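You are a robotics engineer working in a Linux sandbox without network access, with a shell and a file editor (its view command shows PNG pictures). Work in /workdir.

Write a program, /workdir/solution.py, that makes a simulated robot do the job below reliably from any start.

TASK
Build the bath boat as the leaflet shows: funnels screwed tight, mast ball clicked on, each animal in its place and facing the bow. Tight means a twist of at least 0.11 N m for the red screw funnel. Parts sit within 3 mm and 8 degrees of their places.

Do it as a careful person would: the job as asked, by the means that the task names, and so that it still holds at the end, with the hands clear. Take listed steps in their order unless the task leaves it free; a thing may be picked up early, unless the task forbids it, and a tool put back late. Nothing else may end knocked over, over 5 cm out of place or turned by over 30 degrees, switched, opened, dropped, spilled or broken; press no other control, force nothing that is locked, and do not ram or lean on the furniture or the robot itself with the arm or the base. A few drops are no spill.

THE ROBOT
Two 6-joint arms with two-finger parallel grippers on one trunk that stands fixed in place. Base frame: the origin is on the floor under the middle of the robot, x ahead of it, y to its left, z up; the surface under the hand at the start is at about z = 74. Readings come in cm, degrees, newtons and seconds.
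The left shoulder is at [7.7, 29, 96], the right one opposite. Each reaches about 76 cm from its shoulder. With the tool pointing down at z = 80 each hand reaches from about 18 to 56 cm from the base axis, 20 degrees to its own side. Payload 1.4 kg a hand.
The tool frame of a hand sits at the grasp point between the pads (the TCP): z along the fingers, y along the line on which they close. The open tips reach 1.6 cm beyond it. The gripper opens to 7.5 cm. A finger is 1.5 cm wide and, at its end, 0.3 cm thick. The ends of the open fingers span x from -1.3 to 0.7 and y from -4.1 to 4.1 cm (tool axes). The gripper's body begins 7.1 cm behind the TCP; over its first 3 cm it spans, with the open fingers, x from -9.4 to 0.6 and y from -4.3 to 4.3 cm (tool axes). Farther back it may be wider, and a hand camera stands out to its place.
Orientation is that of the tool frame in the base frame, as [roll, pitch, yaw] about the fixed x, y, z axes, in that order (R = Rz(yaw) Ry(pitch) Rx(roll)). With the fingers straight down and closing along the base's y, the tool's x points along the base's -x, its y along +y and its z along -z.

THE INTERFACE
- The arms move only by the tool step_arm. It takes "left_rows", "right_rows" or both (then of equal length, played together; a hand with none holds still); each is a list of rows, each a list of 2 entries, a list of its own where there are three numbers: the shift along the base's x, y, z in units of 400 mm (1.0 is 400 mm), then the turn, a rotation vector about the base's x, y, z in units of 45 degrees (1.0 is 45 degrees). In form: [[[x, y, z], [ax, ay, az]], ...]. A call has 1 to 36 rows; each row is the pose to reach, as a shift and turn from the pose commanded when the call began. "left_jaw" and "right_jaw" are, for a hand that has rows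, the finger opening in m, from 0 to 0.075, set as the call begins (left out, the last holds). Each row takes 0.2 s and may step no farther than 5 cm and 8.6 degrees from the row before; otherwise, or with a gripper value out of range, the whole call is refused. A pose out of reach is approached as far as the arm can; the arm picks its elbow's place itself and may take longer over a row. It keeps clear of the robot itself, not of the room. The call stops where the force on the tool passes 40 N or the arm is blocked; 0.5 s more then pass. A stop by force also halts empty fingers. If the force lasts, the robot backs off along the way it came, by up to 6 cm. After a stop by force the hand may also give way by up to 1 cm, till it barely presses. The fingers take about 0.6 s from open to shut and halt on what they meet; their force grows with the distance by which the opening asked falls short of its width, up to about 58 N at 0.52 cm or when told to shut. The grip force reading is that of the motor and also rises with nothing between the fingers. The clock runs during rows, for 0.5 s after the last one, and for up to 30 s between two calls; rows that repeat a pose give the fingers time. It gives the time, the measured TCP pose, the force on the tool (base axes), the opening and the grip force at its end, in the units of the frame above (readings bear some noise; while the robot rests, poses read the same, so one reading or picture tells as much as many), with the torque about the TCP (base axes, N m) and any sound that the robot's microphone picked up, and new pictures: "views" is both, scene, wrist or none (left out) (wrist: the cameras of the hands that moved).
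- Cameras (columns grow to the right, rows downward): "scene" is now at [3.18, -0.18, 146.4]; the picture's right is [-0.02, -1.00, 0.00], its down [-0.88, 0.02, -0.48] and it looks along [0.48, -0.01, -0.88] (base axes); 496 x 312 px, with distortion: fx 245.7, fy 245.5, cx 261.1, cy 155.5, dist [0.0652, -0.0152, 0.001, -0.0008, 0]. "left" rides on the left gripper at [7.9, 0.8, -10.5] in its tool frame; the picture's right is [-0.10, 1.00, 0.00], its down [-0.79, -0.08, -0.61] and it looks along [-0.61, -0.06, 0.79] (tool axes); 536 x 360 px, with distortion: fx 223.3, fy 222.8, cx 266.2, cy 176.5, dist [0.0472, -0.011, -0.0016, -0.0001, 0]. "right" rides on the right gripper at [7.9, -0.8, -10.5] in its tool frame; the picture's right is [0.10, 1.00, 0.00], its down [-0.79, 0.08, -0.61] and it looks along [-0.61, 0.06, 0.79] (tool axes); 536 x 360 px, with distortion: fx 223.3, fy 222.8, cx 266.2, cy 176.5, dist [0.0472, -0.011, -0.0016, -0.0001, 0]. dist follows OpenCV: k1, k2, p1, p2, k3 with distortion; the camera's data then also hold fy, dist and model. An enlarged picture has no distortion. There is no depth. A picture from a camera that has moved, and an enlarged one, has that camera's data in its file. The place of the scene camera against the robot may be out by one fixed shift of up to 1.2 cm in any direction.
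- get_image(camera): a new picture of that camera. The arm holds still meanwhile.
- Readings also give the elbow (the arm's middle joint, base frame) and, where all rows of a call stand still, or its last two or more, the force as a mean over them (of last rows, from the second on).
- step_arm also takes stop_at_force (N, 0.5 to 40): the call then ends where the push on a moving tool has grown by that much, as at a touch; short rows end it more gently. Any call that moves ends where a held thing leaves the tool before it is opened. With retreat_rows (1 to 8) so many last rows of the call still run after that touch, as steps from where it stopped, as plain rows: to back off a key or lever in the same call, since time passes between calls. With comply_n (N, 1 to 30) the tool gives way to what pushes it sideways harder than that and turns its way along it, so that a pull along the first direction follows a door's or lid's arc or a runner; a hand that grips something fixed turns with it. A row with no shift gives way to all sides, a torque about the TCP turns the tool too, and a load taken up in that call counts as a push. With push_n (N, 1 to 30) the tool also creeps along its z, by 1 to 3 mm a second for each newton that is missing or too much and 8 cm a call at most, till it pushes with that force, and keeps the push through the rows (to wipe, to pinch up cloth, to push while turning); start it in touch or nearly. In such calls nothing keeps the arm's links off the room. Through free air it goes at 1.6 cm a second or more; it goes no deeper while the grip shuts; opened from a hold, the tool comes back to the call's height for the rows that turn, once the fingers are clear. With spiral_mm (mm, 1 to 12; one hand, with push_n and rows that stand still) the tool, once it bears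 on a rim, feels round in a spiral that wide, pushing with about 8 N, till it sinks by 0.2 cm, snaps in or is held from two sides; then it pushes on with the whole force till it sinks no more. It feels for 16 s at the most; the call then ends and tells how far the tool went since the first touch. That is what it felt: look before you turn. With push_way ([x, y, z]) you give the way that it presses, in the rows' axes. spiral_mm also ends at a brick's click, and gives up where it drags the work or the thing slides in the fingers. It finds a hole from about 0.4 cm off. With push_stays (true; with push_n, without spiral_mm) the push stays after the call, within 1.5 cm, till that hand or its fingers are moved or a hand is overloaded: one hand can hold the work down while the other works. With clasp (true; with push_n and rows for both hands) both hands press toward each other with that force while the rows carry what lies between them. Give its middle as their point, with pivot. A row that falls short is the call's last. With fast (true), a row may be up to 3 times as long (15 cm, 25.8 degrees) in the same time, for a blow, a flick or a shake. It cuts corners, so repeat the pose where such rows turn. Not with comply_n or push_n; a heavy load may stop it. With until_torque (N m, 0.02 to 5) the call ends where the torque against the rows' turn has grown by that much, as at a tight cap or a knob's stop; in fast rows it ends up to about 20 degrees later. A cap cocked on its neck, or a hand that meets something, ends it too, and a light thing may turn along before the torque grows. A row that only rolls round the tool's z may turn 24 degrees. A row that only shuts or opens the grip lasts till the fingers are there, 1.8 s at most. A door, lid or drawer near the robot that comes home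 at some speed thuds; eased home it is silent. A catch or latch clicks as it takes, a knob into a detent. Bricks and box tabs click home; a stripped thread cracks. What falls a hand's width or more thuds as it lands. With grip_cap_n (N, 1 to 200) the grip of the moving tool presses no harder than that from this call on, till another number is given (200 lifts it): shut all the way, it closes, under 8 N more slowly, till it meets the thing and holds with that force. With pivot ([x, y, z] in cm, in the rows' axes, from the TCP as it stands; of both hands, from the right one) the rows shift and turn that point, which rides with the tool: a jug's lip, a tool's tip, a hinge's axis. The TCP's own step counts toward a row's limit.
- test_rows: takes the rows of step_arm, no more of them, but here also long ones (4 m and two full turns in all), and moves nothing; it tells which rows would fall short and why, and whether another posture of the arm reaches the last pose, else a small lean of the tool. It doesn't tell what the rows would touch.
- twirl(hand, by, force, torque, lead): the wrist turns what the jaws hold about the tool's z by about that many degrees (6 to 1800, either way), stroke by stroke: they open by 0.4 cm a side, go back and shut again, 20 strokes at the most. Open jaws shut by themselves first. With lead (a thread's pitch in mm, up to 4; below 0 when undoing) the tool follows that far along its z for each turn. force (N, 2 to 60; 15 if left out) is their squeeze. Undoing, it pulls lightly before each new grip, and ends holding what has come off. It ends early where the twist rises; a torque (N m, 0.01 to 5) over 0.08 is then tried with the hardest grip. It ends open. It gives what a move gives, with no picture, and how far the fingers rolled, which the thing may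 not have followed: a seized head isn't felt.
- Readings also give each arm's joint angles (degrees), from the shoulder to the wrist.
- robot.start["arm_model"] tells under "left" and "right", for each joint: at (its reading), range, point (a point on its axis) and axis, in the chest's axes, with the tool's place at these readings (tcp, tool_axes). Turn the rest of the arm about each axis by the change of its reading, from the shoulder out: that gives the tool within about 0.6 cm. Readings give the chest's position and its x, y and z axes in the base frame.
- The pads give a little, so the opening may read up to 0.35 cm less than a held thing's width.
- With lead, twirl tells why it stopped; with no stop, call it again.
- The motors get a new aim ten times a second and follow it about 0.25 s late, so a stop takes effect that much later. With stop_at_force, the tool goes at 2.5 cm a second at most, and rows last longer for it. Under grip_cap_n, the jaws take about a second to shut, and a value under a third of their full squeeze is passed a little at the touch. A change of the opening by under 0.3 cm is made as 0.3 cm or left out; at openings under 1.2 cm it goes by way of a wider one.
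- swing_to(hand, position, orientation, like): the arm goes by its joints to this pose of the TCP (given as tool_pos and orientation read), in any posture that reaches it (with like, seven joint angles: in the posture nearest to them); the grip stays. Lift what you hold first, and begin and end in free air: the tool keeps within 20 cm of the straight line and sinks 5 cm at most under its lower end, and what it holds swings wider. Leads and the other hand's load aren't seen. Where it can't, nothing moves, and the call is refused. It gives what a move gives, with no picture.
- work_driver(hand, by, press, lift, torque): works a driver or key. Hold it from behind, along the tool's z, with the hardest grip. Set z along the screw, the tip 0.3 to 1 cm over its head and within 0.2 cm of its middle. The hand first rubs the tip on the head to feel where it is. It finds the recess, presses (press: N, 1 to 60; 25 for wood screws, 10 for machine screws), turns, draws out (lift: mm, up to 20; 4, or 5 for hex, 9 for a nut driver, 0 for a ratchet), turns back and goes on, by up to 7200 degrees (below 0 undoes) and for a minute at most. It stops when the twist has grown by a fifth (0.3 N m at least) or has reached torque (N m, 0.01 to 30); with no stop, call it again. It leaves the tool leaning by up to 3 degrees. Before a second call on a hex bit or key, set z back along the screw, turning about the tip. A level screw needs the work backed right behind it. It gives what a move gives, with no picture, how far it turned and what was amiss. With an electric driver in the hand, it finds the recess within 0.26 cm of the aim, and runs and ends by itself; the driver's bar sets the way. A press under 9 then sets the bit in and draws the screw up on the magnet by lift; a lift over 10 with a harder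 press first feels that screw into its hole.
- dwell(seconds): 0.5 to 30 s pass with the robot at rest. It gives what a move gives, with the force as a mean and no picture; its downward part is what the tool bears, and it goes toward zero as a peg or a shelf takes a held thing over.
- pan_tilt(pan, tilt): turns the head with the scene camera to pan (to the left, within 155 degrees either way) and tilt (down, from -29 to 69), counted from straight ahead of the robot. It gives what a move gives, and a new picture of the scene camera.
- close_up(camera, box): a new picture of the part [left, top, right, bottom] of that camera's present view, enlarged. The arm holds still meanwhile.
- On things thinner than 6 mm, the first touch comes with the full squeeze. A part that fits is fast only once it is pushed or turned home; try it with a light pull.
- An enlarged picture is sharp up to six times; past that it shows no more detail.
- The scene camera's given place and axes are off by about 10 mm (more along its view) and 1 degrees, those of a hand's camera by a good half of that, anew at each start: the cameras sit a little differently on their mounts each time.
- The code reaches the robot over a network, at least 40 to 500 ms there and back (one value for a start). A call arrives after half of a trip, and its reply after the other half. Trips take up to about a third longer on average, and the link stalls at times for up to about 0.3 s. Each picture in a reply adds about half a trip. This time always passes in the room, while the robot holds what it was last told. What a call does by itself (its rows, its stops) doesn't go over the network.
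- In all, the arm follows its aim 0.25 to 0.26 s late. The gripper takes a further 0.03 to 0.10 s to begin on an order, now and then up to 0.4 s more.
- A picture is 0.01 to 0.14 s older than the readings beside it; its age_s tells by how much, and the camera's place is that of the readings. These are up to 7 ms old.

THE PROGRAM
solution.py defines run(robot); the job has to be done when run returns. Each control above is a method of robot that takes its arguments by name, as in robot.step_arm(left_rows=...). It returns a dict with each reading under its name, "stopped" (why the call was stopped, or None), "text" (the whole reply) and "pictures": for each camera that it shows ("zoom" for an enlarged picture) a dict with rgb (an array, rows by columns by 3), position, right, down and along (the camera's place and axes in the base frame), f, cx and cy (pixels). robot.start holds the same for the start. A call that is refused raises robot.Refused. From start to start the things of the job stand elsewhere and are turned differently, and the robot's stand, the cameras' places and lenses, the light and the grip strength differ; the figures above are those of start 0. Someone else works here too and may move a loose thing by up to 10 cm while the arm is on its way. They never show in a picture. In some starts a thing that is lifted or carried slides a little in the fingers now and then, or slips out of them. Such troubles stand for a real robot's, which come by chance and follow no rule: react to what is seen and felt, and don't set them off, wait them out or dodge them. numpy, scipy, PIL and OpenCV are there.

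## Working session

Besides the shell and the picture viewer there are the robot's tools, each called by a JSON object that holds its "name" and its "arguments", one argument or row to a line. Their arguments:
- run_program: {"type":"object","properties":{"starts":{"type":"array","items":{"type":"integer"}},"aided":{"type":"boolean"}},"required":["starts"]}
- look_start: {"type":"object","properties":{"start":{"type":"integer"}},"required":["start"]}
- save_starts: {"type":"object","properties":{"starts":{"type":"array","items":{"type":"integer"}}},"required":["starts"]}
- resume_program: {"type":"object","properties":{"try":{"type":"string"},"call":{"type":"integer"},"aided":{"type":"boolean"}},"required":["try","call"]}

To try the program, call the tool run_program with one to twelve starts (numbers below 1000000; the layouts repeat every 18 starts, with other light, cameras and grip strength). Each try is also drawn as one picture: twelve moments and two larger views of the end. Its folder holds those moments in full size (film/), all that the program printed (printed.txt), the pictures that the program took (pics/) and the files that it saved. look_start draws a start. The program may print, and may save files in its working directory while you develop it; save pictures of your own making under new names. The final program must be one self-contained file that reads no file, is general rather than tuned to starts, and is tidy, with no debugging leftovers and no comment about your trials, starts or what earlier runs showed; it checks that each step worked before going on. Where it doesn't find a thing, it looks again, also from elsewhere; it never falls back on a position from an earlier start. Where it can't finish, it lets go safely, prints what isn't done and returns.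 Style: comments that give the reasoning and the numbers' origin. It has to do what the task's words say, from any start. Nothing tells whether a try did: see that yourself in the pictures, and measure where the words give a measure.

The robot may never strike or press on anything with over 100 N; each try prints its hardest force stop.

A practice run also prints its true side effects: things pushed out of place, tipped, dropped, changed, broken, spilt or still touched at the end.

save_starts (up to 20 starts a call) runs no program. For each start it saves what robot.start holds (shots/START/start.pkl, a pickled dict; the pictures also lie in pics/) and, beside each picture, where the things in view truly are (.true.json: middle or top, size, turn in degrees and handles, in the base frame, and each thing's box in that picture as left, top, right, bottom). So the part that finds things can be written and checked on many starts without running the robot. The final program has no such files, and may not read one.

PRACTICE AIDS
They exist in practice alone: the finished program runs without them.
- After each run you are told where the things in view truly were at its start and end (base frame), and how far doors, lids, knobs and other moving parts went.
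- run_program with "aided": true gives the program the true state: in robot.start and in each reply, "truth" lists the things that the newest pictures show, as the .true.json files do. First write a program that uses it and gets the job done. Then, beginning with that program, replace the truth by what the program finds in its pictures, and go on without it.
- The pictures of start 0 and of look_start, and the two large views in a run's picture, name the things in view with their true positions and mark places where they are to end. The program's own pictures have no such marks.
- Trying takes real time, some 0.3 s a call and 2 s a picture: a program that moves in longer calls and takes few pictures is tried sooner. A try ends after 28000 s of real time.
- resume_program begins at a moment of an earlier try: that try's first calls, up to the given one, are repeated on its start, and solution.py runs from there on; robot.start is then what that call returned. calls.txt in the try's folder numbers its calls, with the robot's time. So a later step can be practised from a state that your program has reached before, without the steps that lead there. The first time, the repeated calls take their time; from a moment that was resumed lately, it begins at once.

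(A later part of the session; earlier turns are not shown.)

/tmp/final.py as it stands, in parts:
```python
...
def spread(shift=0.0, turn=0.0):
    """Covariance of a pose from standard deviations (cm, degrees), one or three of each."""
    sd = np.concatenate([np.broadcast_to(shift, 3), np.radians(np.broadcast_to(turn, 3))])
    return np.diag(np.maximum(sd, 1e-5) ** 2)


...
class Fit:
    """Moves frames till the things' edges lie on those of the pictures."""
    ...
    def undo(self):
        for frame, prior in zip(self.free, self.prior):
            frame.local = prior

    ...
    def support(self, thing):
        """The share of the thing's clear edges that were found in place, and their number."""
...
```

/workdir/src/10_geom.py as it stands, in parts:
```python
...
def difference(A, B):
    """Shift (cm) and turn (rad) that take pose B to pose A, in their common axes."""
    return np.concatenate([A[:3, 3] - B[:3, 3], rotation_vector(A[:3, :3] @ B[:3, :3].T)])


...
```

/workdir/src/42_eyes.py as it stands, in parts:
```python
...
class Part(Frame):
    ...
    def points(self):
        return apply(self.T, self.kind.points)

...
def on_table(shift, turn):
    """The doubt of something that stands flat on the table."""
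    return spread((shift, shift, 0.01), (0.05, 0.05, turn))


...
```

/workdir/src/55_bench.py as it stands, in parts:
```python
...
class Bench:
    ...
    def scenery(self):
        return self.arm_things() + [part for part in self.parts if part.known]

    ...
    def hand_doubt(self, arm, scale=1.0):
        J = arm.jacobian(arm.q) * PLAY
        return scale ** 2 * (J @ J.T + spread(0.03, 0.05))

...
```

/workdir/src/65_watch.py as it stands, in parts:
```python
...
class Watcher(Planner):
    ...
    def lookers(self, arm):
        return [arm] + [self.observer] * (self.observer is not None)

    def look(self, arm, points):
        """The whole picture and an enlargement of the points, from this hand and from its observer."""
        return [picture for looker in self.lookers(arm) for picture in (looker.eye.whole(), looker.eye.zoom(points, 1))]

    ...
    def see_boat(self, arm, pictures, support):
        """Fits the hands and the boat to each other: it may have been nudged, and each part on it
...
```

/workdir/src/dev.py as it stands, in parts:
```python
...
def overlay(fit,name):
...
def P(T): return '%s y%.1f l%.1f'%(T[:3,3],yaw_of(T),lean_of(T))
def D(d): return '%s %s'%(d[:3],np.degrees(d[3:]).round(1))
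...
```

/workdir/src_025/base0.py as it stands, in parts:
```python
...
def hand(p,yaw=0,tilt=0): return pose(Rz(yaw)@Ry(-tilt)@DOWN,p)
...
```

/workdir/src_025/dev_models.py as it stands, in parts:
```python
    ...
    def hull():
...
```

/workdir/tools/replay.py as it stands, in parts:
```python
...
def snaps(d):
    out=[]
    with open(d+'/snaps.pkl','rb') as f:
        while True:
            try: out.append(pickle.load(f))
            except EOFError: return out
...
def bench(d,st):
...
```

```bash
cd /workdir && cat src/dev.py; grep -n "^ *\(6[789][0-9]\|70[0-9]\) " runs/035_start187/log.txt | cut -c1-330
```

```text
# ---- development hooks (not part of the final program) ----
import sys, os, pickle, json, time
sys.path.insert(0,'/workdir/tools')
np.set_printoptions(precision=2,suppress=True,linewidth=200)
DEV=json.load(open('/workdir/dev.json')) if os.path.exists('/workdir/dev.json') else {}
class Counted:
    def __init__(s,robot): s.robot=robot; s.start=robot.start; s.n=0; s.last=robot.start; s.t=0
    def __getattr__(s,name):
        if name.startswith('__'): raise AttributeError(name)
        f=getattr(s.robot,name)
        if not callable(f) or isinstance(f,type): return f
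        def call(**k):
            r=f(**k); s.n+=1; s.t=r.get('t',s.t)
            if 'left_tool_pos' in r: s.last=r
            text=r.get('text','')
            for line in text.split('\n'):
                if any(w in line.lower() for w in('sound','heard','click','thud','crack','reach')): log('  REPLY',line[:200])
            if r.get('stopped'): log('  STOPPED',r['stopped'])
            return r
        return call
ROBOT=[None]; LOG=[None]
def log(*a): print('%4d %4.0f'%(ROBOT[0].n,ROBOT[0].t),*a,file=LOG[0],flush=True)
def overlay(fit,name):
    ims=[]
    for pic in dict.fromkeys(o.picture for o in fit.outlines):
        im=(255*(np.clip(pic.rgb,0,255)/255)**.7).astype(np.uint8)
        for o in fit.outlines:
            if o.picture is not pic: continue
            px=pic.project(apply(o.thing.T,o.points)); ok=(abs(o.residuals()[0])<2.5*o.tolerance())&(o.weight>.2)
            for (u,v),k in zip(px+.5,ok): u,v=int(u),int(v); im[max(v-1,0):max(v+1,0),max(u-1,0):max(u+1,0)]=(0,255,0) if k else (255,0,255)
        ims.append(np.pad(im,((0,max(0,360-im.shape[0])),(0,0),(0,0))))
    os.makedirs('fits',exist_ok=True)
    if ims: cv2.imwrite('fits/%04d_%s.jpg'%(ROBOT[0].n,name.replace(' ','_')),np.hstack(ims)[...,::-1],[1,92])
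def P(T): return '%s y%.1f l%.1f'%(T[:3,3],yaw_of(T),lean_of(T))
def D(d): return '%s %s'%(d[:3],np.degrees(d[3:]).round(1))
def trace(what,*a):
    if what=='survey':
        c,parts,plan=a; log('survey',[(n,T[:2,3].round(1)) for m,n,T,_ in c if len(c)<6 and m>.3],'; '.join('%s %.2f'%(p.name,m) for p in parts for m,n,T,_ in c if T is p.local and m<.7),'MISSING',[p.name for p in parts if not p.known])
    elif what=='=====':
        if getattr(CUR[0],'at',None)!=a[0]: CUR[0].at=a[0]; checkpoint(CUR[0],a[0]); log(what,*a)
        if a[0]>=DEV.get('until',99): raise Failure('until')
    elif what=='mount': arm,fit,m,s=a; log('mount',arm.side,D(difference(m.local,arm.nominal_mount)),'%.2f'%s); overlay(fit,'mount%.2f'%s)
    elif what=='landmark': arm,fit,l,s,c=a; s<.6 and c>100 and (log('landmark',arm.side,l.name,'%.2f %d'%(s,c)),overlay(fit,l.name))
    elif what=='attempt': overlay(a[3],'attempt%.2f'%a[1]) if a[1]<.65 else 0; a[1]<.65 and log(what,a[0].name,'%.2f'%a[1],D(a[2]))
    elif what=='boat': a[0]<.65 and (log('boat %.2f %d'%a[:2]),overlay(a[2],'boat'))
    elif what=='stroke': pass
    elif what=='TROUBLE' and isinstance(a[0],ValueError):
        import traceback; log('TROUBLE ValueError',traceback.format_exc())
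    elif what=='share': (a[1]<.6*a[2] or a[1]<.3) and log('share',a[0].name,'%.2f was %.2f'%a[1:])
    elif what=='adjust': a[0].misses=a[1]
    elif what=='head': b,fit,T=a; log('adjust',np.array(b.misses).round(1),*[x.errors*([57.3]*8+[1]*3+[57.3]*2) for x in b.arms]); log('head',D(difference(b.head.frame.T,T)),'%.2f %.2f'%(fit.support(b.deck)[0],fit.support(b.hull)[0])); overlay(fit,'head'); check(b)
    else:
        out=[]
        for x in a:
            if isinstance(x,Fit): overlay(x,what)
            elif isinstance(x,Part): out.append(x.name)
            elif isinstance(x,Arm): out.append(x.side)
            elif isinstance(x,np.ndarray) and x.shape==(4,4): out.append(P(x))
            elif isinstance(x,np.ndarray) and x.shape==(6,) and abs(x[3:]).max()<.6 and not (x==x.round(1)).all(): out.append(D(x))
            elif isinstance(x,(float,np.floating)): out.append('%.2f'%x)
            else: out.append(str(x))
        log(what,*out)
def check(b):
    n=int(os.getcwd().split('start')[-1].split('_')[0])
    if n>17: return
    NAMES={'blue boat hull':'hull','steel ballast bar':'ballast','red paddle wheel':'wheel','cream boat deck':'deck','white boat cabin':'cabin','green cabin roof':'roof','brown boat mast':'mast','striped lifebuoy':'buoy','yellow pennant':'pennant','red screw funnel':'funnel','red mast ball':'ball'}
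    OFFS={'hull':-2.25,'pennant':-1.35,'fox head':.5,'giraffe head':.4,'lion head':.15}; out=[]
    for t in json.load(open(f'/workdir/shots/{n}/pics/000_scene.true.json'))['things']:
        k=NAMES.get(t['name'],t['name']); T=upright(*t['centre'][:2],74,t['yaw'])@pose((-OFFS.get(k,0),0,0))
        e=sorted([p.T[:2,3]-T[:2,3] for p in b.parts if p.name==k and p.known],key=length)
        if e: out.append('%s %s'%(k,(e[0]*10).round().astype(int)))
    log('check mm',' '.join(out))
def state(B,step=0):
    fr=lambda f:None if f is None else ('part',B.parts.index(f)) if f in B.parts else ('hand',[a.hand for a in B.arms].index(f))
    st=dict(step=step,n=ROBOT[0].n,start=B.start0,head=B.head_data,headT=B.head.frame.local,
      observer=B.observer and B.arms.index(B.observer),B={k:v for k,v in B.__dict__.items() if isinstance(v,(np.ndarray,float,int,np.floating)) or k=='first_seen'},
      arms=[{**{k:v for k,v in a.__dict__.items() if isinstance(v,(np.ndarray,float,np.floating,int))},'camera':a.camera.local,'held':fr(a.held)} for a in B.arms],
      parts=[{**{k:v for k,v in p.__dict__.items() if k not in('kind','shape','parent','support')},'parent':fr(p.parent),'support':fr(p.support)} for p in B.parts])
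    return st
def checkpoint(B,step): pickle.dump(state(B,step),open('ck%02d.pkl'%step,'wb')); log('CHECKPOINT',step,'call',ROBOT[0].n)
SNAPS=[]
def snapped(name):
    f=getattr(Builder,name)
    def g(B,*a,**k):
        if SNAPS is not None and hasattr(B,'head_data'):
            st=state(B); st.pop('start'); st.pop('head'); st['what']=name; st['kw']=k
            st['args']=[('arm',B.arms.index(x)) if isinstance(x,Arm) else ('part',B.parts.index(x)) if isinstance(x,Part) else ('seat',None if x.support is None else B.parts.index(x.support),x.local,x.entry,x.point,x.fall) if isinstance(x,Seat) else ('val',x) for x in a]
            with open('snaps.pkl','ab') as out: pickle.dump(st,out)
        return f(B,*a,**k)
    setattr(Builder,name,g)
if 'OFFLINE' not in os.environ:
    for _n in('refind','measure','confirm','check_load','check_table','check_boat','locate'): snapped(_n)
def restore(robot):
    r=robot.robot
    if r.start['t']<0.5:
        B=Builder(robot); B.start0=dict(r.start); orig=robot.robot.pan_tilt
        class Tap:
            def __getattr__(s,n):
                if n!='pan_tilt': return getattr(r,n)
                def f(**k): x=orig(**k); B.head_data=x['pictures']['scene']; return x
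                return f
        robot.robot=Tap(); return B,0
    st=pickle.load(open('/workdir/'+DEV['resume'],'rb')); robot.start=st['start']; robot.n=st['n']; B=Builder(robot); B.start0=st['start']; B.head_data=st['head']
    fr=lambda f:None if f is None else B.parts[f[1]] if f[0]=='part' else B.arms[f[1]].hand
    B.__dict__.update(st['B']); B.head=Eye(robot,'scene',Frame(st['headT']),st['head'])
    for a,s in zip(B.arms,st['arms']): a.camera.local=s.pop('camera'); a.held=fr(s.pop('held')); a.__dict__.update(s); a.update_frames()
    for p,s in zip(B.parts,st['parts']): p.parent=fr(s.pop('parent')); p.support=fr(s.pop('support',None)); p.__dict__.update(s)
    return B,st['step']
_run=run
def run(robot):
    ROBOT[0]=Counted(robot); LOG[0]=open('log.txt','w'); t=time.time()
    try: _run(ROBOT[0])
    except Exception:
        import traceback; log(traceback.format_exc()); print(traceback.format_exc().strip().split("\n")[-1][:150])
    log('end, real %.0f s'%(time.time()-t))
267: 670 1064 load funnel 0.86 [-0.05  0.01 -0.03] [-0.2 -0.1 -0.5]
268: 673 1072 observer right -3.74 [ 17.  34.  46.  78. -47. -64.]
269: 679 1082 load funnel 0.91 [ 0.02 -0.   -0.  ] [0.1 0.2 0.6]
270: 679 1082 measure funnel [ 0.12 -0.09  2.15] 0.56 0.00 ['0.90', '0.87', '0.75'] drift [-0.08  0.06 -0.21] [-0.01  0.02 -0.06]
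271: 684 1086 load funnel 0.93 [ 0.01  0.   -0.01] [ 0.  -0.   0.5]
272: 684 1086 measure funnel [0.03 0.04 2.07] 0.24 0.00 ['0.93', '0.87', '0.76'] drift [-0.04  0.01 -0.15] [ 0.01  0.01 -0.13]
273: 685 1090 try funnel 0 [-0.01  0.05  1.21] 0.01 0.00 entry 1.40 aside [0. 0.] [0. 0.]
274: 689 1090 load funnel 0.88 [-0.02  0.   -0.01] [ 0.1 -0.5 -0. ]
275: 689 1090 measure funnel [-0.    0.01  1.26] 0.30 0.00 ['0.90', '0.78', '0.77'] drift [-0.02  0.02 -0.1 ] [-0.01 -0.08 -0.07]
276: 695 1102 locate funnel [-10.19   0.01  11.98] y0.0 l0.5 0.86 hull 0.33 [32.91 -2.21 74.  ] y-94.1 l0.0
277: 695 1102 turn -180.51 twist 0.05 height 1.08
278: 706 1125 locate funnel [-10.19   0.03  11.85] y0.0 l0.5 0.76 hull 0.39 [33.36 -2.21 74.  ] y-91.9 l0.0
279: 706 1125 turn -180.30 twist 0.04 height 0.95
```

```bash
cd /workdir && cat > tools/t40.py <<'E'
from replay import *
d='/workdir/runs/035_start187'
S=[s for s in snaps(d) if s['what']=='locate' and 685<s['n']<700]
st=S[0]; print(st['n'])
B,args,kw=bench(d,st)
arm,part,doubt=args[:3]
print('hull',lib.P(B.hull.T),'drift',arm.drift, 'q',np.degrees(arm.q).round())
pictures=B.look(arm,part.points())
things=[B.hull,B.deck]
def go(things,reaches,slack=2,hd=(0.4,2),name='a'):
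    doubts={l.hand:B.hand_doubt(l,slack) for l in B.lookers(arm)}
    for p in things:
        doubts[p]=on_table(*hd) if p is B.hull else spread((0.04, 0.04, 0.02), (0.5, 0.5, 1.5))
    h0=[l.hand.local for l in B.lookers(arm)]
    fit=Fit(doubts,[(pictures,things,B.scenery())],reaches,160)
    print(name,reaches,lib.P(B.hull.T),['%.2f %d'%fit.support(t) for t in things],[lib.D(difference(l.hand.local,h)) for l,h in zip(B.lookers(arm),h0)])
    lib.overlay(fit,name); fit.undo()
print([np.sqrt(np.diag(B.hand_doubt(l,2))) for l in B.lookers(arm)])
go(things,(0.01,),0.01,(0.001,0.001),'prior')
go(things,(0.8,0.3),name='b')
go(things,(0.3,0.15),name='c')
go(things,(0.8,0.3,0.15),name='d')
roof=[p for p in B.parts if p.name=='roof'][0]; cabin=[p for p in B.parts if p.name=='cabin'][0]
go(things+[roof],(0.8,0.3),name='e')
go(things+[roof,cabin],(0.8,0.3),name='f')
E
cd tools && python t40.py; ls ../off/fits | tail; cd ..; grep -h "locate funnel" runs/03[345]*/log.txt | sed 's/.* hull \([0-9.]*\) .*/\1/' | sort -n | awk '{a[int($1*10)]++} END{for(k=0;k<10;k++) print k/10, a[k]}'
```

```text
691
hull [33.21 -2.31 74.  ] y-91.2 l0.0 drift [-0.02  0.02 -0.1  -0.    0.01  0.  ] q [-44.  25.  81.  77.  -2.  72.]
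[array([0.16, 0.18, 0.13, 0.01, 0.01, 0.01]), array([0.16, 0.2 , 0.17, 0.01, 0.01, 0.01])]
prior (0.01,) [33.21 -2.31 74.  ] y-91.2 l0.0 ['0.27 62', '0.64 322'] ['[-0. -0. -0.] [-0.  0. -0.]', '[ 0. -0. -0.] [-0.  0. -0.]']
b (0.8, 0.3) [33.15 -2.33 74.  ] y-91.8 l0.0 ['0.55 62', '0.73 352'] ['[-0.04 -0.06 -0.01] [-0.1  0.1 -0.1]', '[-0.03  0.08 -0.13] [-0.1 -0.   0.2]']
c (0.3, 0.15) [33.16 -2.32 74.  ] y-91.8 l0.0 ['0.52 63', '0.76 340'] ['[-0.03 -0.05 -0.02] [-0.1  0.1 -0.1]', '[-0.02  0.06 -0.13] [-0.1 -0.   0.1]']
d (0.8, 0.3, 0.15) [33.17 -2.31 74.  ] y-91.8 l0.0 ['0.65 60', '0.75 335'] ['[-0.03 -0.04 -0.01] [-0.1  0.1 -0.1]', '[-0.02  0.05 -0.12] [-0.1 -0.   0.1]']
e (0.8, 0.3) [33.29 -2.42 74.  ] y-91.8 l0.0 ['0.60 60', '0.75 350', '0.83 455'] ['[ 0.01 -0.11  0.03] [-0.2 -0.3 -0.2]', '[ 0.11 -0.17 -0.33] [-0.   0.4 -0.2]']
f (0.8, 0.3) [33.29 -2.43 74.  ] y-91.8 l0.0 ['0.55 60', '0.75 354', '0.84 453', '0.39 153'] ['[ 0.02 -0.11  0.04] [-0.2 -0.3 -0.2]', '[ 0.11 -0.16 -0.33] [-0.   0.4 -0.2]']
0153_x.jpg
0695_b.jpg
0695_c.jpg
0695_d.jpg
0695_e.jpg
0695_f.jpg
0695_prior.jpg
0993_r1.jpg
1004_c.jpg
1097_c.jpg
0 
0.1 6
0.2 22
0.3 34
0.4 24
0.5 59
0.6 92
0.7 61
0.8 20
0.9 2
```

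```bash
cd /workdir && cat src/45_arm.py; grep -n "def hand_doubt" -A14 src/*.py; cat src/67_search.py
```

```text
# --------------------------------------------------------------------------
# One arm: where its hand truly is, and how to move it against its friction
# --------------------------------------------------------------------------

class Trouble(Exception):
    """A move didn't go as planned; the step it belongs to looks again and starts over."""


class Failure(Exception):
    """A step can't be done, and trying again won't help."""


class Stopped(Trouble):
    """The robot ended a call early."""


SETBACKS = (Trouble, ValueError)   # a fit that is left without data raises ValueError


class Arm:
    # A sliding joint trails its command by this much (measured in slow back-and-forth moves).
    BAND = np.radians([0.3, 0.58, 0.4, 0.48, 0.53, 0.45])
    # Ways to back up with shoulder, elbow and wrist so that each turns far enough to slide.
    BACKINGS = np.radians(list(itertools.product(np.arange(-3, -0.9, 0.1), np.arange(-3, -0.5, 0.15),
                                                 np.arange(0.8, 5, 0.15))))
    # Sag and friction make a stroke miss by no more than this (cm, rad); beyond it the hand has met something.
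    MOST_BIAS = np.array([0.4, 0.4, 0.7, 0.02, 0.02, 0.02])
    # The joints' stiffness in N m per rad, from how far they give under a push.
    STIFFNESS = np.array([80.0, 80, 80, 10, 10, 10])
    USUAL_GRAVITY = np.array([0, 8, 5.5, 0.2, 0, 0])
    # What calibration finds: six joint offsets, the sag of shoulder and elbow per N m, and the
    # shift (cm) and tilt of the arm's foot. Their usual values, and how far they may be off.
    USUAL_ERRORS = np.radians([0] * 6 + [0.05, 0.05] + [0] * 5)
    ERROR_SPREAD = np.concatenate([np.radians([0.5, 0.5, 0.5, 3, 3, 3, 0.03, 0.04]), (1.2, 0.5, 0.4), (0.01, 0.01)])

    def __init__(self, robot, side):
        start = robot.start
        self.robot, self.side, self.sign = robot, side, 1 if side == 'left' else -1
        self.linkage = Linkage(start['arm_model'][side], np.array(start['chest position']))
        self.errors = self.USUAL_ERRORS.copy()
        self.drift = np.zeros(6)      # what the last look added to the hand's pose, good nearby
        self.drift_at = np.zeros(3)
        self.bias = np.zeros(6)       # added to commands: shift in base axes, turn in tool axes
        self.free_bias = np.zeros(6)  # the same without a load
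        self.hand = Frame(np.eye(4), shape=hand_shape())
        self.fingers = [Frame(np.eye(4), self.hand, shape=finger_shape(s)) for s in (1, -1)]
        self.forearm = Frame(np.eye(4), shape=Shape().prism(circle(4.5, n=8), -3, 28, 'any'))
        self.trail = collections.deque(maxlen=80)   # the latest commands
        self.cornered = False         # the robot has held the arm back from itself
        self.shunned = []             # postures in which the present step has gone wrong
        self.fumbles = 0              # how often the held part has failed to find its place
        self.held = self.load_doubt = self.load_support = self.load_width = self.taken_at = None
        self.take_readings(start)
        self.aim, self.target = self.linkage.forward(self.q), self.q.copy()
        self.nominal_mount = inverse(self.aim) @ camera_pose(start['pictures'][side])
        self.camera = Frame(self.nominal_mount, self.hand)

    # ---- the hand's true pose ----

    def error_terms(self, q):
        """How the offsets and the sag tell on the six joints."""
        load = self.linkage.gravity(q) - self.USUAL_GRAVITY
        return np.column_stack([np.eye(6), np.diag(load)[:, 1:3]])

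    def footing(self):
        base = self.linkage.base
        return pose(base + self.errors[8:11], rotation((*self.errors[11:], 0))) @ pose(-base)

    def modelled(self, q):
        return self.footing() @ self.linkage.forward(q + self.error_terms(q) @ self.errors[:8])

    def jacobian(self, q, point=None):
        """The linkage's, for the true arm and a true point."""
        return self.linkage.jacobian(q + self.errors[:6], point if point is None else point - self.errors[8:11])

    def error_jacobian(self, q, point):
        """How each calibrated error moves a point that rides with the hand."""
        tilts = np.vstack([np.cross(np.eye(3)[:2], point - self.linkage.base).T, np.eye(3)[:, :2]])
        return np.column_stack([self.jacobian(q, point) @ self.error_terms(q), np.eye(6)[:, :3], tilts])

    def posture(self, T):
        """Joint readings at which the hand truly is at T."""
        near = length(T[:3, 3] - self.drift_at) < 14
        q = self.linkage.backward(inverse(self.footing()) @ (nudged(T, -self.drift) if near else T))
        return q - self.error_terms(q) @ self.errors[:8]

    def postures(self, poses):
        """The same for many poses, without the small terms."""
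        return self.linkage.backward(inverse(self.footing()) @ poses) - self.errors[:6]

    def take_readings(self, reply):
        roll, pitch, yaw = reply[self.side + '_orientation']
        self.q = self.linkage.backward(
            pose(reply[self.side + '_tool_pos'], about('z', yaw) @ about('y', pitch) @ about('x', roll)))
        self.opening = reply[self.side + '_grip_width']
        self.twist = reply[self.side + '_wrist_torque'][2]
        self.update_frames()

    def update_frames(self):
        T = self.modelled(self.q)
        if length(T[:3, 3] - self.drift_at) > 14:
            self.drift = np.zeros(6)
        self.hand.local = nudged(T, self.drift)
        for finger, side in zip(self.fingers, (1, -1)):
            finger.local = pose((0, side * self.opening / 2, 0))
        elbow = self.linkage.joints(self.q)[1]
        self.forearm.local = pose(elbow, turns(2, self.q[0]) @ turns(1, self.q[1] + self.q[2]))

    def keep_drift(self):
        """Remember where a fit has put the hand."""
        drift = difference(self.hand.local, self.modelled(self.q))
        if length(drift - self.drift) > 1e-6:
            self.drift, self.drift_at = drift, self.hand.local[:3, 3].copy()

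    # ---- motion ----

    def send(self, commands, **options):
        """Play joint commands, one a row."""
        poses = [self.aim]
        self.trail.extend(commands)
        for T in self.linkage.forward(np.array(commands)):
            q = self.linkage.backward(pose(T[:3, 3] + self.bias[:3], T[:3, :3] @ rotation(self.bias[3:])))
            T = self.linkage.forward(np.clip(q, Linkage.LOW - 0.05, Linkage.HIGH + 0.05))
            last, d = poses[-1], difference(T, poses[-1])
            n = int(max(length(d[:3]) / 4.8, math.degrees(length(d[3:])) / 8.3)) + 1   # a row's limits
            poses += [between(last, T, (k + 1) / n) for k in range(n)]
        poses = poses[1:]
        while poses:
            moves = [difference(T, self.aim) for T in poses[:36]]
            moves = list(itertools.takewhile(lambda d: length(d[3:]) < 2.8, moves))
            rows = [[list(d[:3] / 40), list(np.degrees(d[3:]) / 45)] for d in moves]
            try:
                reply = self.robot.step_arm(**{self.side + '_rows': rows}, **options)
            except self.robot.Refused as refusal:
                self.settle()
                raise Trouble(f'a move was refused ({refusal})')
            self.aim, poses = poses[len(rows) - 1], poses[len(rows):]
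            self.take_readings(reply)
            self.cornered = any('out of reach' in key for key in reply)
            if reply['stopped'] or self.cornered:
                self.aim = self.linkage.forward(self.q)   # after a stop, the robot's own aim is about there
                self.settle()
                raise Stopped(f"the {self.side} arm stopped short ({reply['stopped'] or 'out of reach'})")
        return reply

    def back_off(self):
        """3 cm back along the last rows. At the edge of what the robot allows, any other way may fall short too."""
        way = np.array(self.trail)
        gaps = np.linalg.norm(self.linkage.forward(way)[:, :3, 3] - self.aim[:3, 3], axis=1)
        clear = np.flatnonzero(gaps[:gaps.argmin()] > 3)
        self.shunned.append(way[-1])
        if len(clear):
            self.follow([way[clear[-1]]] * 2)

    def bearing(self, force):
        """What the joints' commands need on top for the TCP to bear straight down with that
        force (N). Simply aiming below the work would also push it sideways."""
        return -force / 100 * self.jacobian(self.q)[2] / self.STIFFNESS

    def follow(self, postures, force=0.0, **options):
        """Go through postures, each joint led by its friction band while it has to move."""
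        postures = np.array(postures)
        steps = np.diff(np.vstack([self.target, postures]), axis=0)
        moving = np.abs(steps).sum(0) > math.radians(0.2)
        reply = self.send(postures + np.sign(steps) * moving * self.BAND + self.bearing(force), **options)
        self.target = postures[-1]
        return reply

    def travel(self, corners, pace=3.0, **options):
        """Go by the joints through these postures, easing in and out, at pace cm a row at most."""
        corners = np.array([self.target] + list(corners))
        places = self.linkage.forward(corners)[:, :3, 3]
        spans = np.maximum(np.linalg.norm(np.diff(places, axis=0), axis=1) / pace,
                           np.degrees(np.abs(np.diff(corners, axis=0))).max(1) / (2 * pace)) + 1e-6
        marks = np.concatenate([[0], np.cumsum(spans)])
        t = np.arange(1, int(marks[-1]) + 5)
        speed = np.minimum(1, np.minimum(t, t[::-1]) / 4)
        at = np.cumsum(speed) / speed.sum() * marks[-1]
        self.follow(np.column_stack([np.interp(at, marks, column) for column in corners.T]), **options)

    def slide(self, T, pace=0.6, **options):
        """A straight line to the true pose T, at pace cm a row."""
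        A, B = self.linkage.forward(self.target), self.linkage.forward(self.posture(T))
        d = difference(B, A)
        n = int(max(length(d[:3]), math.degrees(length(d[3:])) / 4) / pace) + 2
        self.follow([self.linkage.backward(between(A, B, (k + 1) / n)) for k in range(n)], **options)

    def stroke(self, T, rise=1.2, free=True, tip=None):
        """Arrive exactly. From rest the joints break loose by half a degree at a time, but a
        short brisk stroke in which every joint slides ends within about 0.4 mm each time. So
        the hand backs up by rise and comes down again, while azimuth and wrist move against
        each other so that the tip keeps to its line. In free air the miss is learnt."""
        q = self.posture(T)
        J = turns(2, -q[0]) @ self.jacobian(q, tip)[:3]   # outward, sideways and upward
        out, _, up = J[:, 1:4] @ self.BACKINGS.T
        back = np.radians([0.45, 0, 0, 0, 0, 1])
        back[1:4] = self.BACKINGS[np.argmin((out / 0.05) ** 2 + ((up - rise) / 0.15) ** 2
                                            + (self.BACKINGS.sum(1) / 0.03) ** 2)]
        back[4] = np.clip(-(J[1] @ back) / J[1, 4], -0.03, 0.03)
        lead = np.sign(back) * self.BAND
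        top = q + back
        self.send([(self.target + top) / 2 + lead, top + lead, top + lead]
                  + [q + back * share - lead for share in (0.8, 0.6, 0.4, 0.2, 0)])
        self.target = q
        miss = difference(self.linkage.forward(q), self.linkage.forward(self.q))
        trace('stroke', self, miss, np.degrees(self.q - q).round(1), np.degrees(back).round(1))
        if free:
            gain = np.where(np.abs(miss) > [0.15] * 3 + [0.01] * 3, 0.9, 0.5)
            miss *= gain
            self.bias = np.clip(self.bias + np.concatenate([miss[:3], miss[3:] @ self.hand.T[:3, :3]]),
                                -self.MOST_BIAS, self.MOST_BIAS)

    def bear(self, forces):
        """Bears down where the hand stands, with one force a row."""
        return self.send([self.target + self.bearing(force) for force in forces])

    def settle(self):
        """Take the place where the arm stands as its target, so that it no longer presses."""
        self.target = self.q.copy()

    def set_jaws(self, opening, rows=4, **options):
        """Open or shut (cm) without moving; the joints' commands go to the middle of their bands."""
        options[self.side + '_jaw'] = float(np.clip(opening, 0, 7.5)) / 100
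        return self.send([self.target] * rows, **options)
src/55_bench.py:59:    def hand_doubt(self, arm, scale=1.0):
src/55_bench.py-60-        J = arm.jacobian(arm.q) * PLAY
src/55_bench.py-61-        return scale ** 2 * (J @ J.T + spread(0.03, 0.05))
src/55_bench.py-62-
src/55_bench.py-63-    def survey(self):
src/55_bench.py-64-        """Look over the table with the head's camera for all parts whose places aren't known."""
src/55_bench.py-65-        self.walls = survey(self.head, self.parts, self.arm_things()).walls(self.scenery())
src/55_bench.py-66-
src/55_bench.py-67-    # ---- calibration ----
src/55_bench.py-68-
src/55_bench.py-69-    def set_up(self):
src/55_bench.py-70-        """The hands are centimetres from where they are read, and the cameras sit askew. All of
src/55_bench.py-71-        that is measured first, with the deck and the hull as landmarks."""
src/55_bench.py-72-        for tilt in (55, 52, 58, 55):
src/55_bench.py-73-            try:
# --------------------------------------------------------------------------
# Finding what is lost: moved by someone, hidden, dropped or fallen over
# --------------------------------------------------------------------------

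def stray_places(picture, part, scenery):
    """Places on the boat where the picture shows the part's colours and nothing known has them."""
    grid = np.stack(np.meshgrid(*[np.arange(0, size, 3.0) for size in picture.size]), -1)
    pixels, features = grid.reshape(-1, 2), colour_features(picture.colours(grid))
    index, depth, paint, _ = cast(picture, scenery, pixels)
    expected = nearest_paint(len(pixels), index, depth, paint).reshape(grid.shape[:2])
    match = np.max([paint_match(features, colour) for colour in part.kind.paints], 0)
    mask = (match > 0.4) & (match > paint_match(features, expected) + 0.2) & (expected != PAINT['any'])
    count, _, sizes, middles = cv2.connectedComponentsWithStats(
        cv2.morphologyEx(mask.astype(np.uint8), cv2.MORPH_OPEN, np.ones((3, 3))))
    places = []
    for label in sorted(range(1, count), key=lambda label: -sizes[label, -1])[:3]:
        # The patch's middle lies about a centimetre over the surface that is behind it.
        pixel = middles[label] * 3
        depth = cast(picture, scenery, pixel[None])[1]
        ground = apply(picture.frame.T, np.append((pixel - picture.centre) / picture.f, 1) * depth.min())[2] \
            if len(depth) else TABLE
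        if sizes[label, -1] > 14:
            places.append(np.append(picture.on_plane(pixel, ground + 1)[:2], ground))
    return places


class Seeker(Watcher):
    def find_boat(self):
        """By the deck if that is on, since it hides the hull; the rest goes along."""
        top = self.deck if self.deck.done else self.hull
        probe = Part(top.name, top.kind)
        probe.local = top.T
        others = [thing for thing in self.scenery() if self.hull not in thing.lineage()]
        merit = recognise(self.head.zoom(top.points(), 13), probe, others, 12, 60)
        trace('find boat', merit, difference(probe.T, top.T))
        if merit < 0.3:
            raise Trouble("the boat isn't to be seen")
        self.hull.local, self.boat_moved = levelled(probe.T @ inverse(top.T) @ self.hull.T), False

    def look_from_above(self, place, arms):
        """Brings one of the hands' cameras over a place. Gives its arm, or None."""
        ring = level(circle(2.5, *place[:2], 12), place[2] + 0.5)
        _, q, arm = min(((*self.viewpoint(arm, place, (40, 70), [ring], self.columns(arm, other_arm=False)), arm)
                         for arm in arms), key=lambda option: option[0])
        if q is None:
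            return None
        self.make_way(arm)
        self.go(arm, q)
        arm.stroke(arm.modelled(q))
        return arm

    def inspect(self, part, place):
        """A close look for the part round a place on the table or on the boat, however it lies."""
        arm, last, kind = self.look_from_above(place, self.free_arms()), part.local, part.kind
        if arm is None:
            return False
        on_boat = place[2] > TABLE + 0.2
        starts = [pose(place) @ rest for rest in [np.eye(4)] + kind.rests]
        if part.home is not None:   # it may have dropped into its seat, or on to that seat's rim
            seat = self.seat(part)
            starts += [raised(seat.T, height) for height in (0, seat.entry)] * (length((seat.T[:3, 3] - place)[:2]) < 4)
        merit = recognise(arm.eye.zoom([place], kind.radius + 4), part, self.scenery(), 3, 180,
                          {arm.hand: self.hand_doubt(arm, 1.5)}, starts)
        trace('inspect', part, place, merit, part.T)
        if 0.2 < merit and (on_boat or merit < 0.6):   # it may lean on something, which takes two views
            self.post_observer(arm, part, apply(part.T, kind.middle), [arm.q])
            pictures = self.look(arm, part.points())
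            things, doubts = self.see_boat(arm, pictures, self.hull) if on_boat else (
                [], {looker.hand: self.hand_doubt(looker) for looker in self.lookers(arm)})
            free = about_point(spread(0.6, 15), -part.T[:3, :3] @ kind.middle)
            fit = self.fit({part: free, **doubts}, pictures, [part] + things, (1, 0.6, 0.3, 0.12, 0.06))
            merit = fit.support(part)[0]
            trace('inspect2', part, merit, part.T, fit)
        part.known = merit > 0.5
        if not part.known:
            part.local = last
        return part.known

    def outlooks(self):
        """The head's camera first, then the hands' over various parts of the table."""
        for arm in self.free_arms():
            self.park(arm)
        if self.boat_moved:
            self.find_boat()
        yield self.head
        for x, y in ((45, 8), (35, 35), (62, 22)):
            for arm in self.free_arms():
                if self.look_from_above(np.array([x, y * arm.sign, TABLE]), [arm]):
                    yield arm.eye

    def search(self):
        """Looks till the places of all parts are known, or there is nowhere else to look from."""
        for eye in self.outlooks():
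            plan = survey(eye, self.parts, self.arm_things())
            lost = [part for part in self.parts if not part.known and self.holder(part) is None]
            boat = eye.zoom(self.hull.points(), 5) if lost and self.hull.done else None
            scenery = self.scenery()
            places = {part: [np.append(spot[:2], TABLE) for spot, kinds in plan.spots(scenery, [part.kind]) if kinds]
                      + (stray_places(boat, part, scenery) if boat else []) for part in lost}
            for part in lost:
                trace('lost', part, part.T, places[part])
                for place in sorted(places[part], key=lambda place: length((place - part.T[:3, 3])[:2]))[:3]:
                    if self.inspect(part, place):
                        break
            if all(part.known for part in lost):
                return
```

```bash
cd /workdir && cat > tools/t41.py <<'E'
from replay import *
d='/workdir/runs/035_start187'
S=[s for s in snaps(d) if s['what']=='locate' and 685<s['n']<700]
st=S[0]
B,args,kw=bench(d,st)
arm,part,doubt=args[:3]
pictures=B.look(arm,part.points())
print(lib.P(B.hull.T))
things,doubts=B.see_boat(arm,pictures,part.parent)
print([t.name for t in things],lib.P(B.hull.T))
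for reaches in [(0.5,),(0.5,0.2),(0.5,0.2,0.08)]:
    fit=Fit({**doubts,part:doubt},[(pictures,things+[part],B.scenery())],reaches,160)
    print(reaches,lib.P(B.hull.T),['%.2f %d'%fit.support(t) for t in things+[part]]); lib.overlay(fit,'g%d'%len(reaches)); fit.undo()
E
cd tools && python t41.py;  cd ..; for f in runs/03[345]*/log.txt; do awk -v f=$f '/===== /{step=$5; first=""} /locate funnel/{ match($0,/hull [0-9.]+ \[[^]]*\] y[-0-9.]+/); s=substr($0,RSTART,RLENGTH); gsub(/[][]/," ",s); split(s,w," "); yaw=substr(w[6],2)+0; if(first==""){first=yaw; x0=w[3]; y0=w[4]; mx=0; prev=yaw}; dd=yaw-prev; if(dd<0)dd=-dd; if(dd>mx)mx=dd; prev=yaw; if(w[2]<mn||mn=="")mn=w[2]; out=sprintf("%s dyaw %.1f maxstep %.1f dx %.1f dy %.1f minhull %.2f",f,yaw-first,mx,w[3]-x0,w[4]-y0,mn)} /CHECKPOINT|end, real/{if(out!="")print out; out=""; mn=""}' $f; done | sed 's/runs.//; s/.log.txt//'
```

```text
[33.21 -2.31 74.  ] y-91.2 l0.0
['hull', 'deck'] [32.89 -2.15 74.  ] y-92.9 l0.0
(0.5,) [33.08 -2.32 74.  ] y-93.3 l0.0 ['0.42 63', '0.18 325', '0.81 352']
(0.5, 0.2) [33.01 -2.26 74.  ] y-93.6 l0.0 ['0.42 56', '0.22 316', '0.93 331']
(0.5, 0.2, 0.08) [32.91 -2.21 74.  ] y-94.1 l0.0 ['0.33 61', '0.20 336', '0.86 335']
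035_start115 dyaw -0.2 maxstep 0.3 dx -0.3 dy 0.5 minhull 0.53
035_start115 dyaw -4.1 maxstep 0.9 dx 0.3 dy 0.7 minhull 0.46
035_start169 dyaw -2.4 maxstep 0.7 dx -0.3 dy 0.7 minhull 0.54
035_start169 dyaw -3.1 maxstep 0.8 dx 0.4 dy 0.5 minhull 0.49
035_start187 dyaw -0.2 maxstep 0.4 dx -0.3 dy 0.6 minhull 0.55
035_start187 dyaw -8.6 maxstep 3.2 dx -3.1 dy 0.1 minhull 0.11
035_start50 dyaw -9.8 maxstep 1.7 dx 0.6 dy 1.4 minhull 0.54
035_start50 dyaw -3.0 maxstep 0.9 dx 0.1 dy 1.0 minhull 0.50
035_start58 dyaw -10.9 maxstep 5.9 dx 0.1 dy -0.2 minhull 0.50
035_start58 dyaw -1.9 maxstep 0.8 dx 0.1 dy 0.1 minhull 0.26
035_start62 dyaw -4.5 maxstep 1.1 dx 0.1 dy 0.5 minhull 0.65
035_start62 dyaw -8.3 maxstep 4.5 dx -0.6 dy 0.8 minhull 0.37
035_start63 dyaw -3.8 maxstep 1.6 dx -0.0 dy 0.0 minhull 0.66
035_start63 dyaw -1.1 maxstep 0.7 dx -0.1 dy 0.5 minhull 0.32
035_start64 dyaw -3.1 maxstep 0.9 dx 0.0 dy 0.3 minhull 0.51
035_start64 dyaw -1.4 maxstep 0.6 dx 0.1 dy 0.5 minhull 0.43
035_start65 dyaw -1.3 maxstep 0.3 dx -0.1 dy 0.3 minhull 0.58
035_start65 dyaw 1.9 maxstep 1.6 dx -0.1 dy 0.3 minhull 0.16
035_start66 dyaw -3.3 maxstep 0.8 dx 0.4 dy 0.2 minhull 0.62
035_start66 dyaw -7.8 maxstep 2.0 dx 1.0 dy 0.9 minhull 0.22
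035_start67 dyaw 1.6 maxstep 2.2 dx -0.7 dy 0.5 minhull 0.60
035_start67 dyaw 4.3 maxstep 0.7 dx -0.3 dy 0.6 minhull 0.22
035_start97 dyaw -0.9 maxstep 0.4 dx -0.2 dy 0.4 minhull 0.65
035_start97 dyaw -3.4 maxstep 0.7 dx 0.4 dy 0.8 minhull 0.45
```

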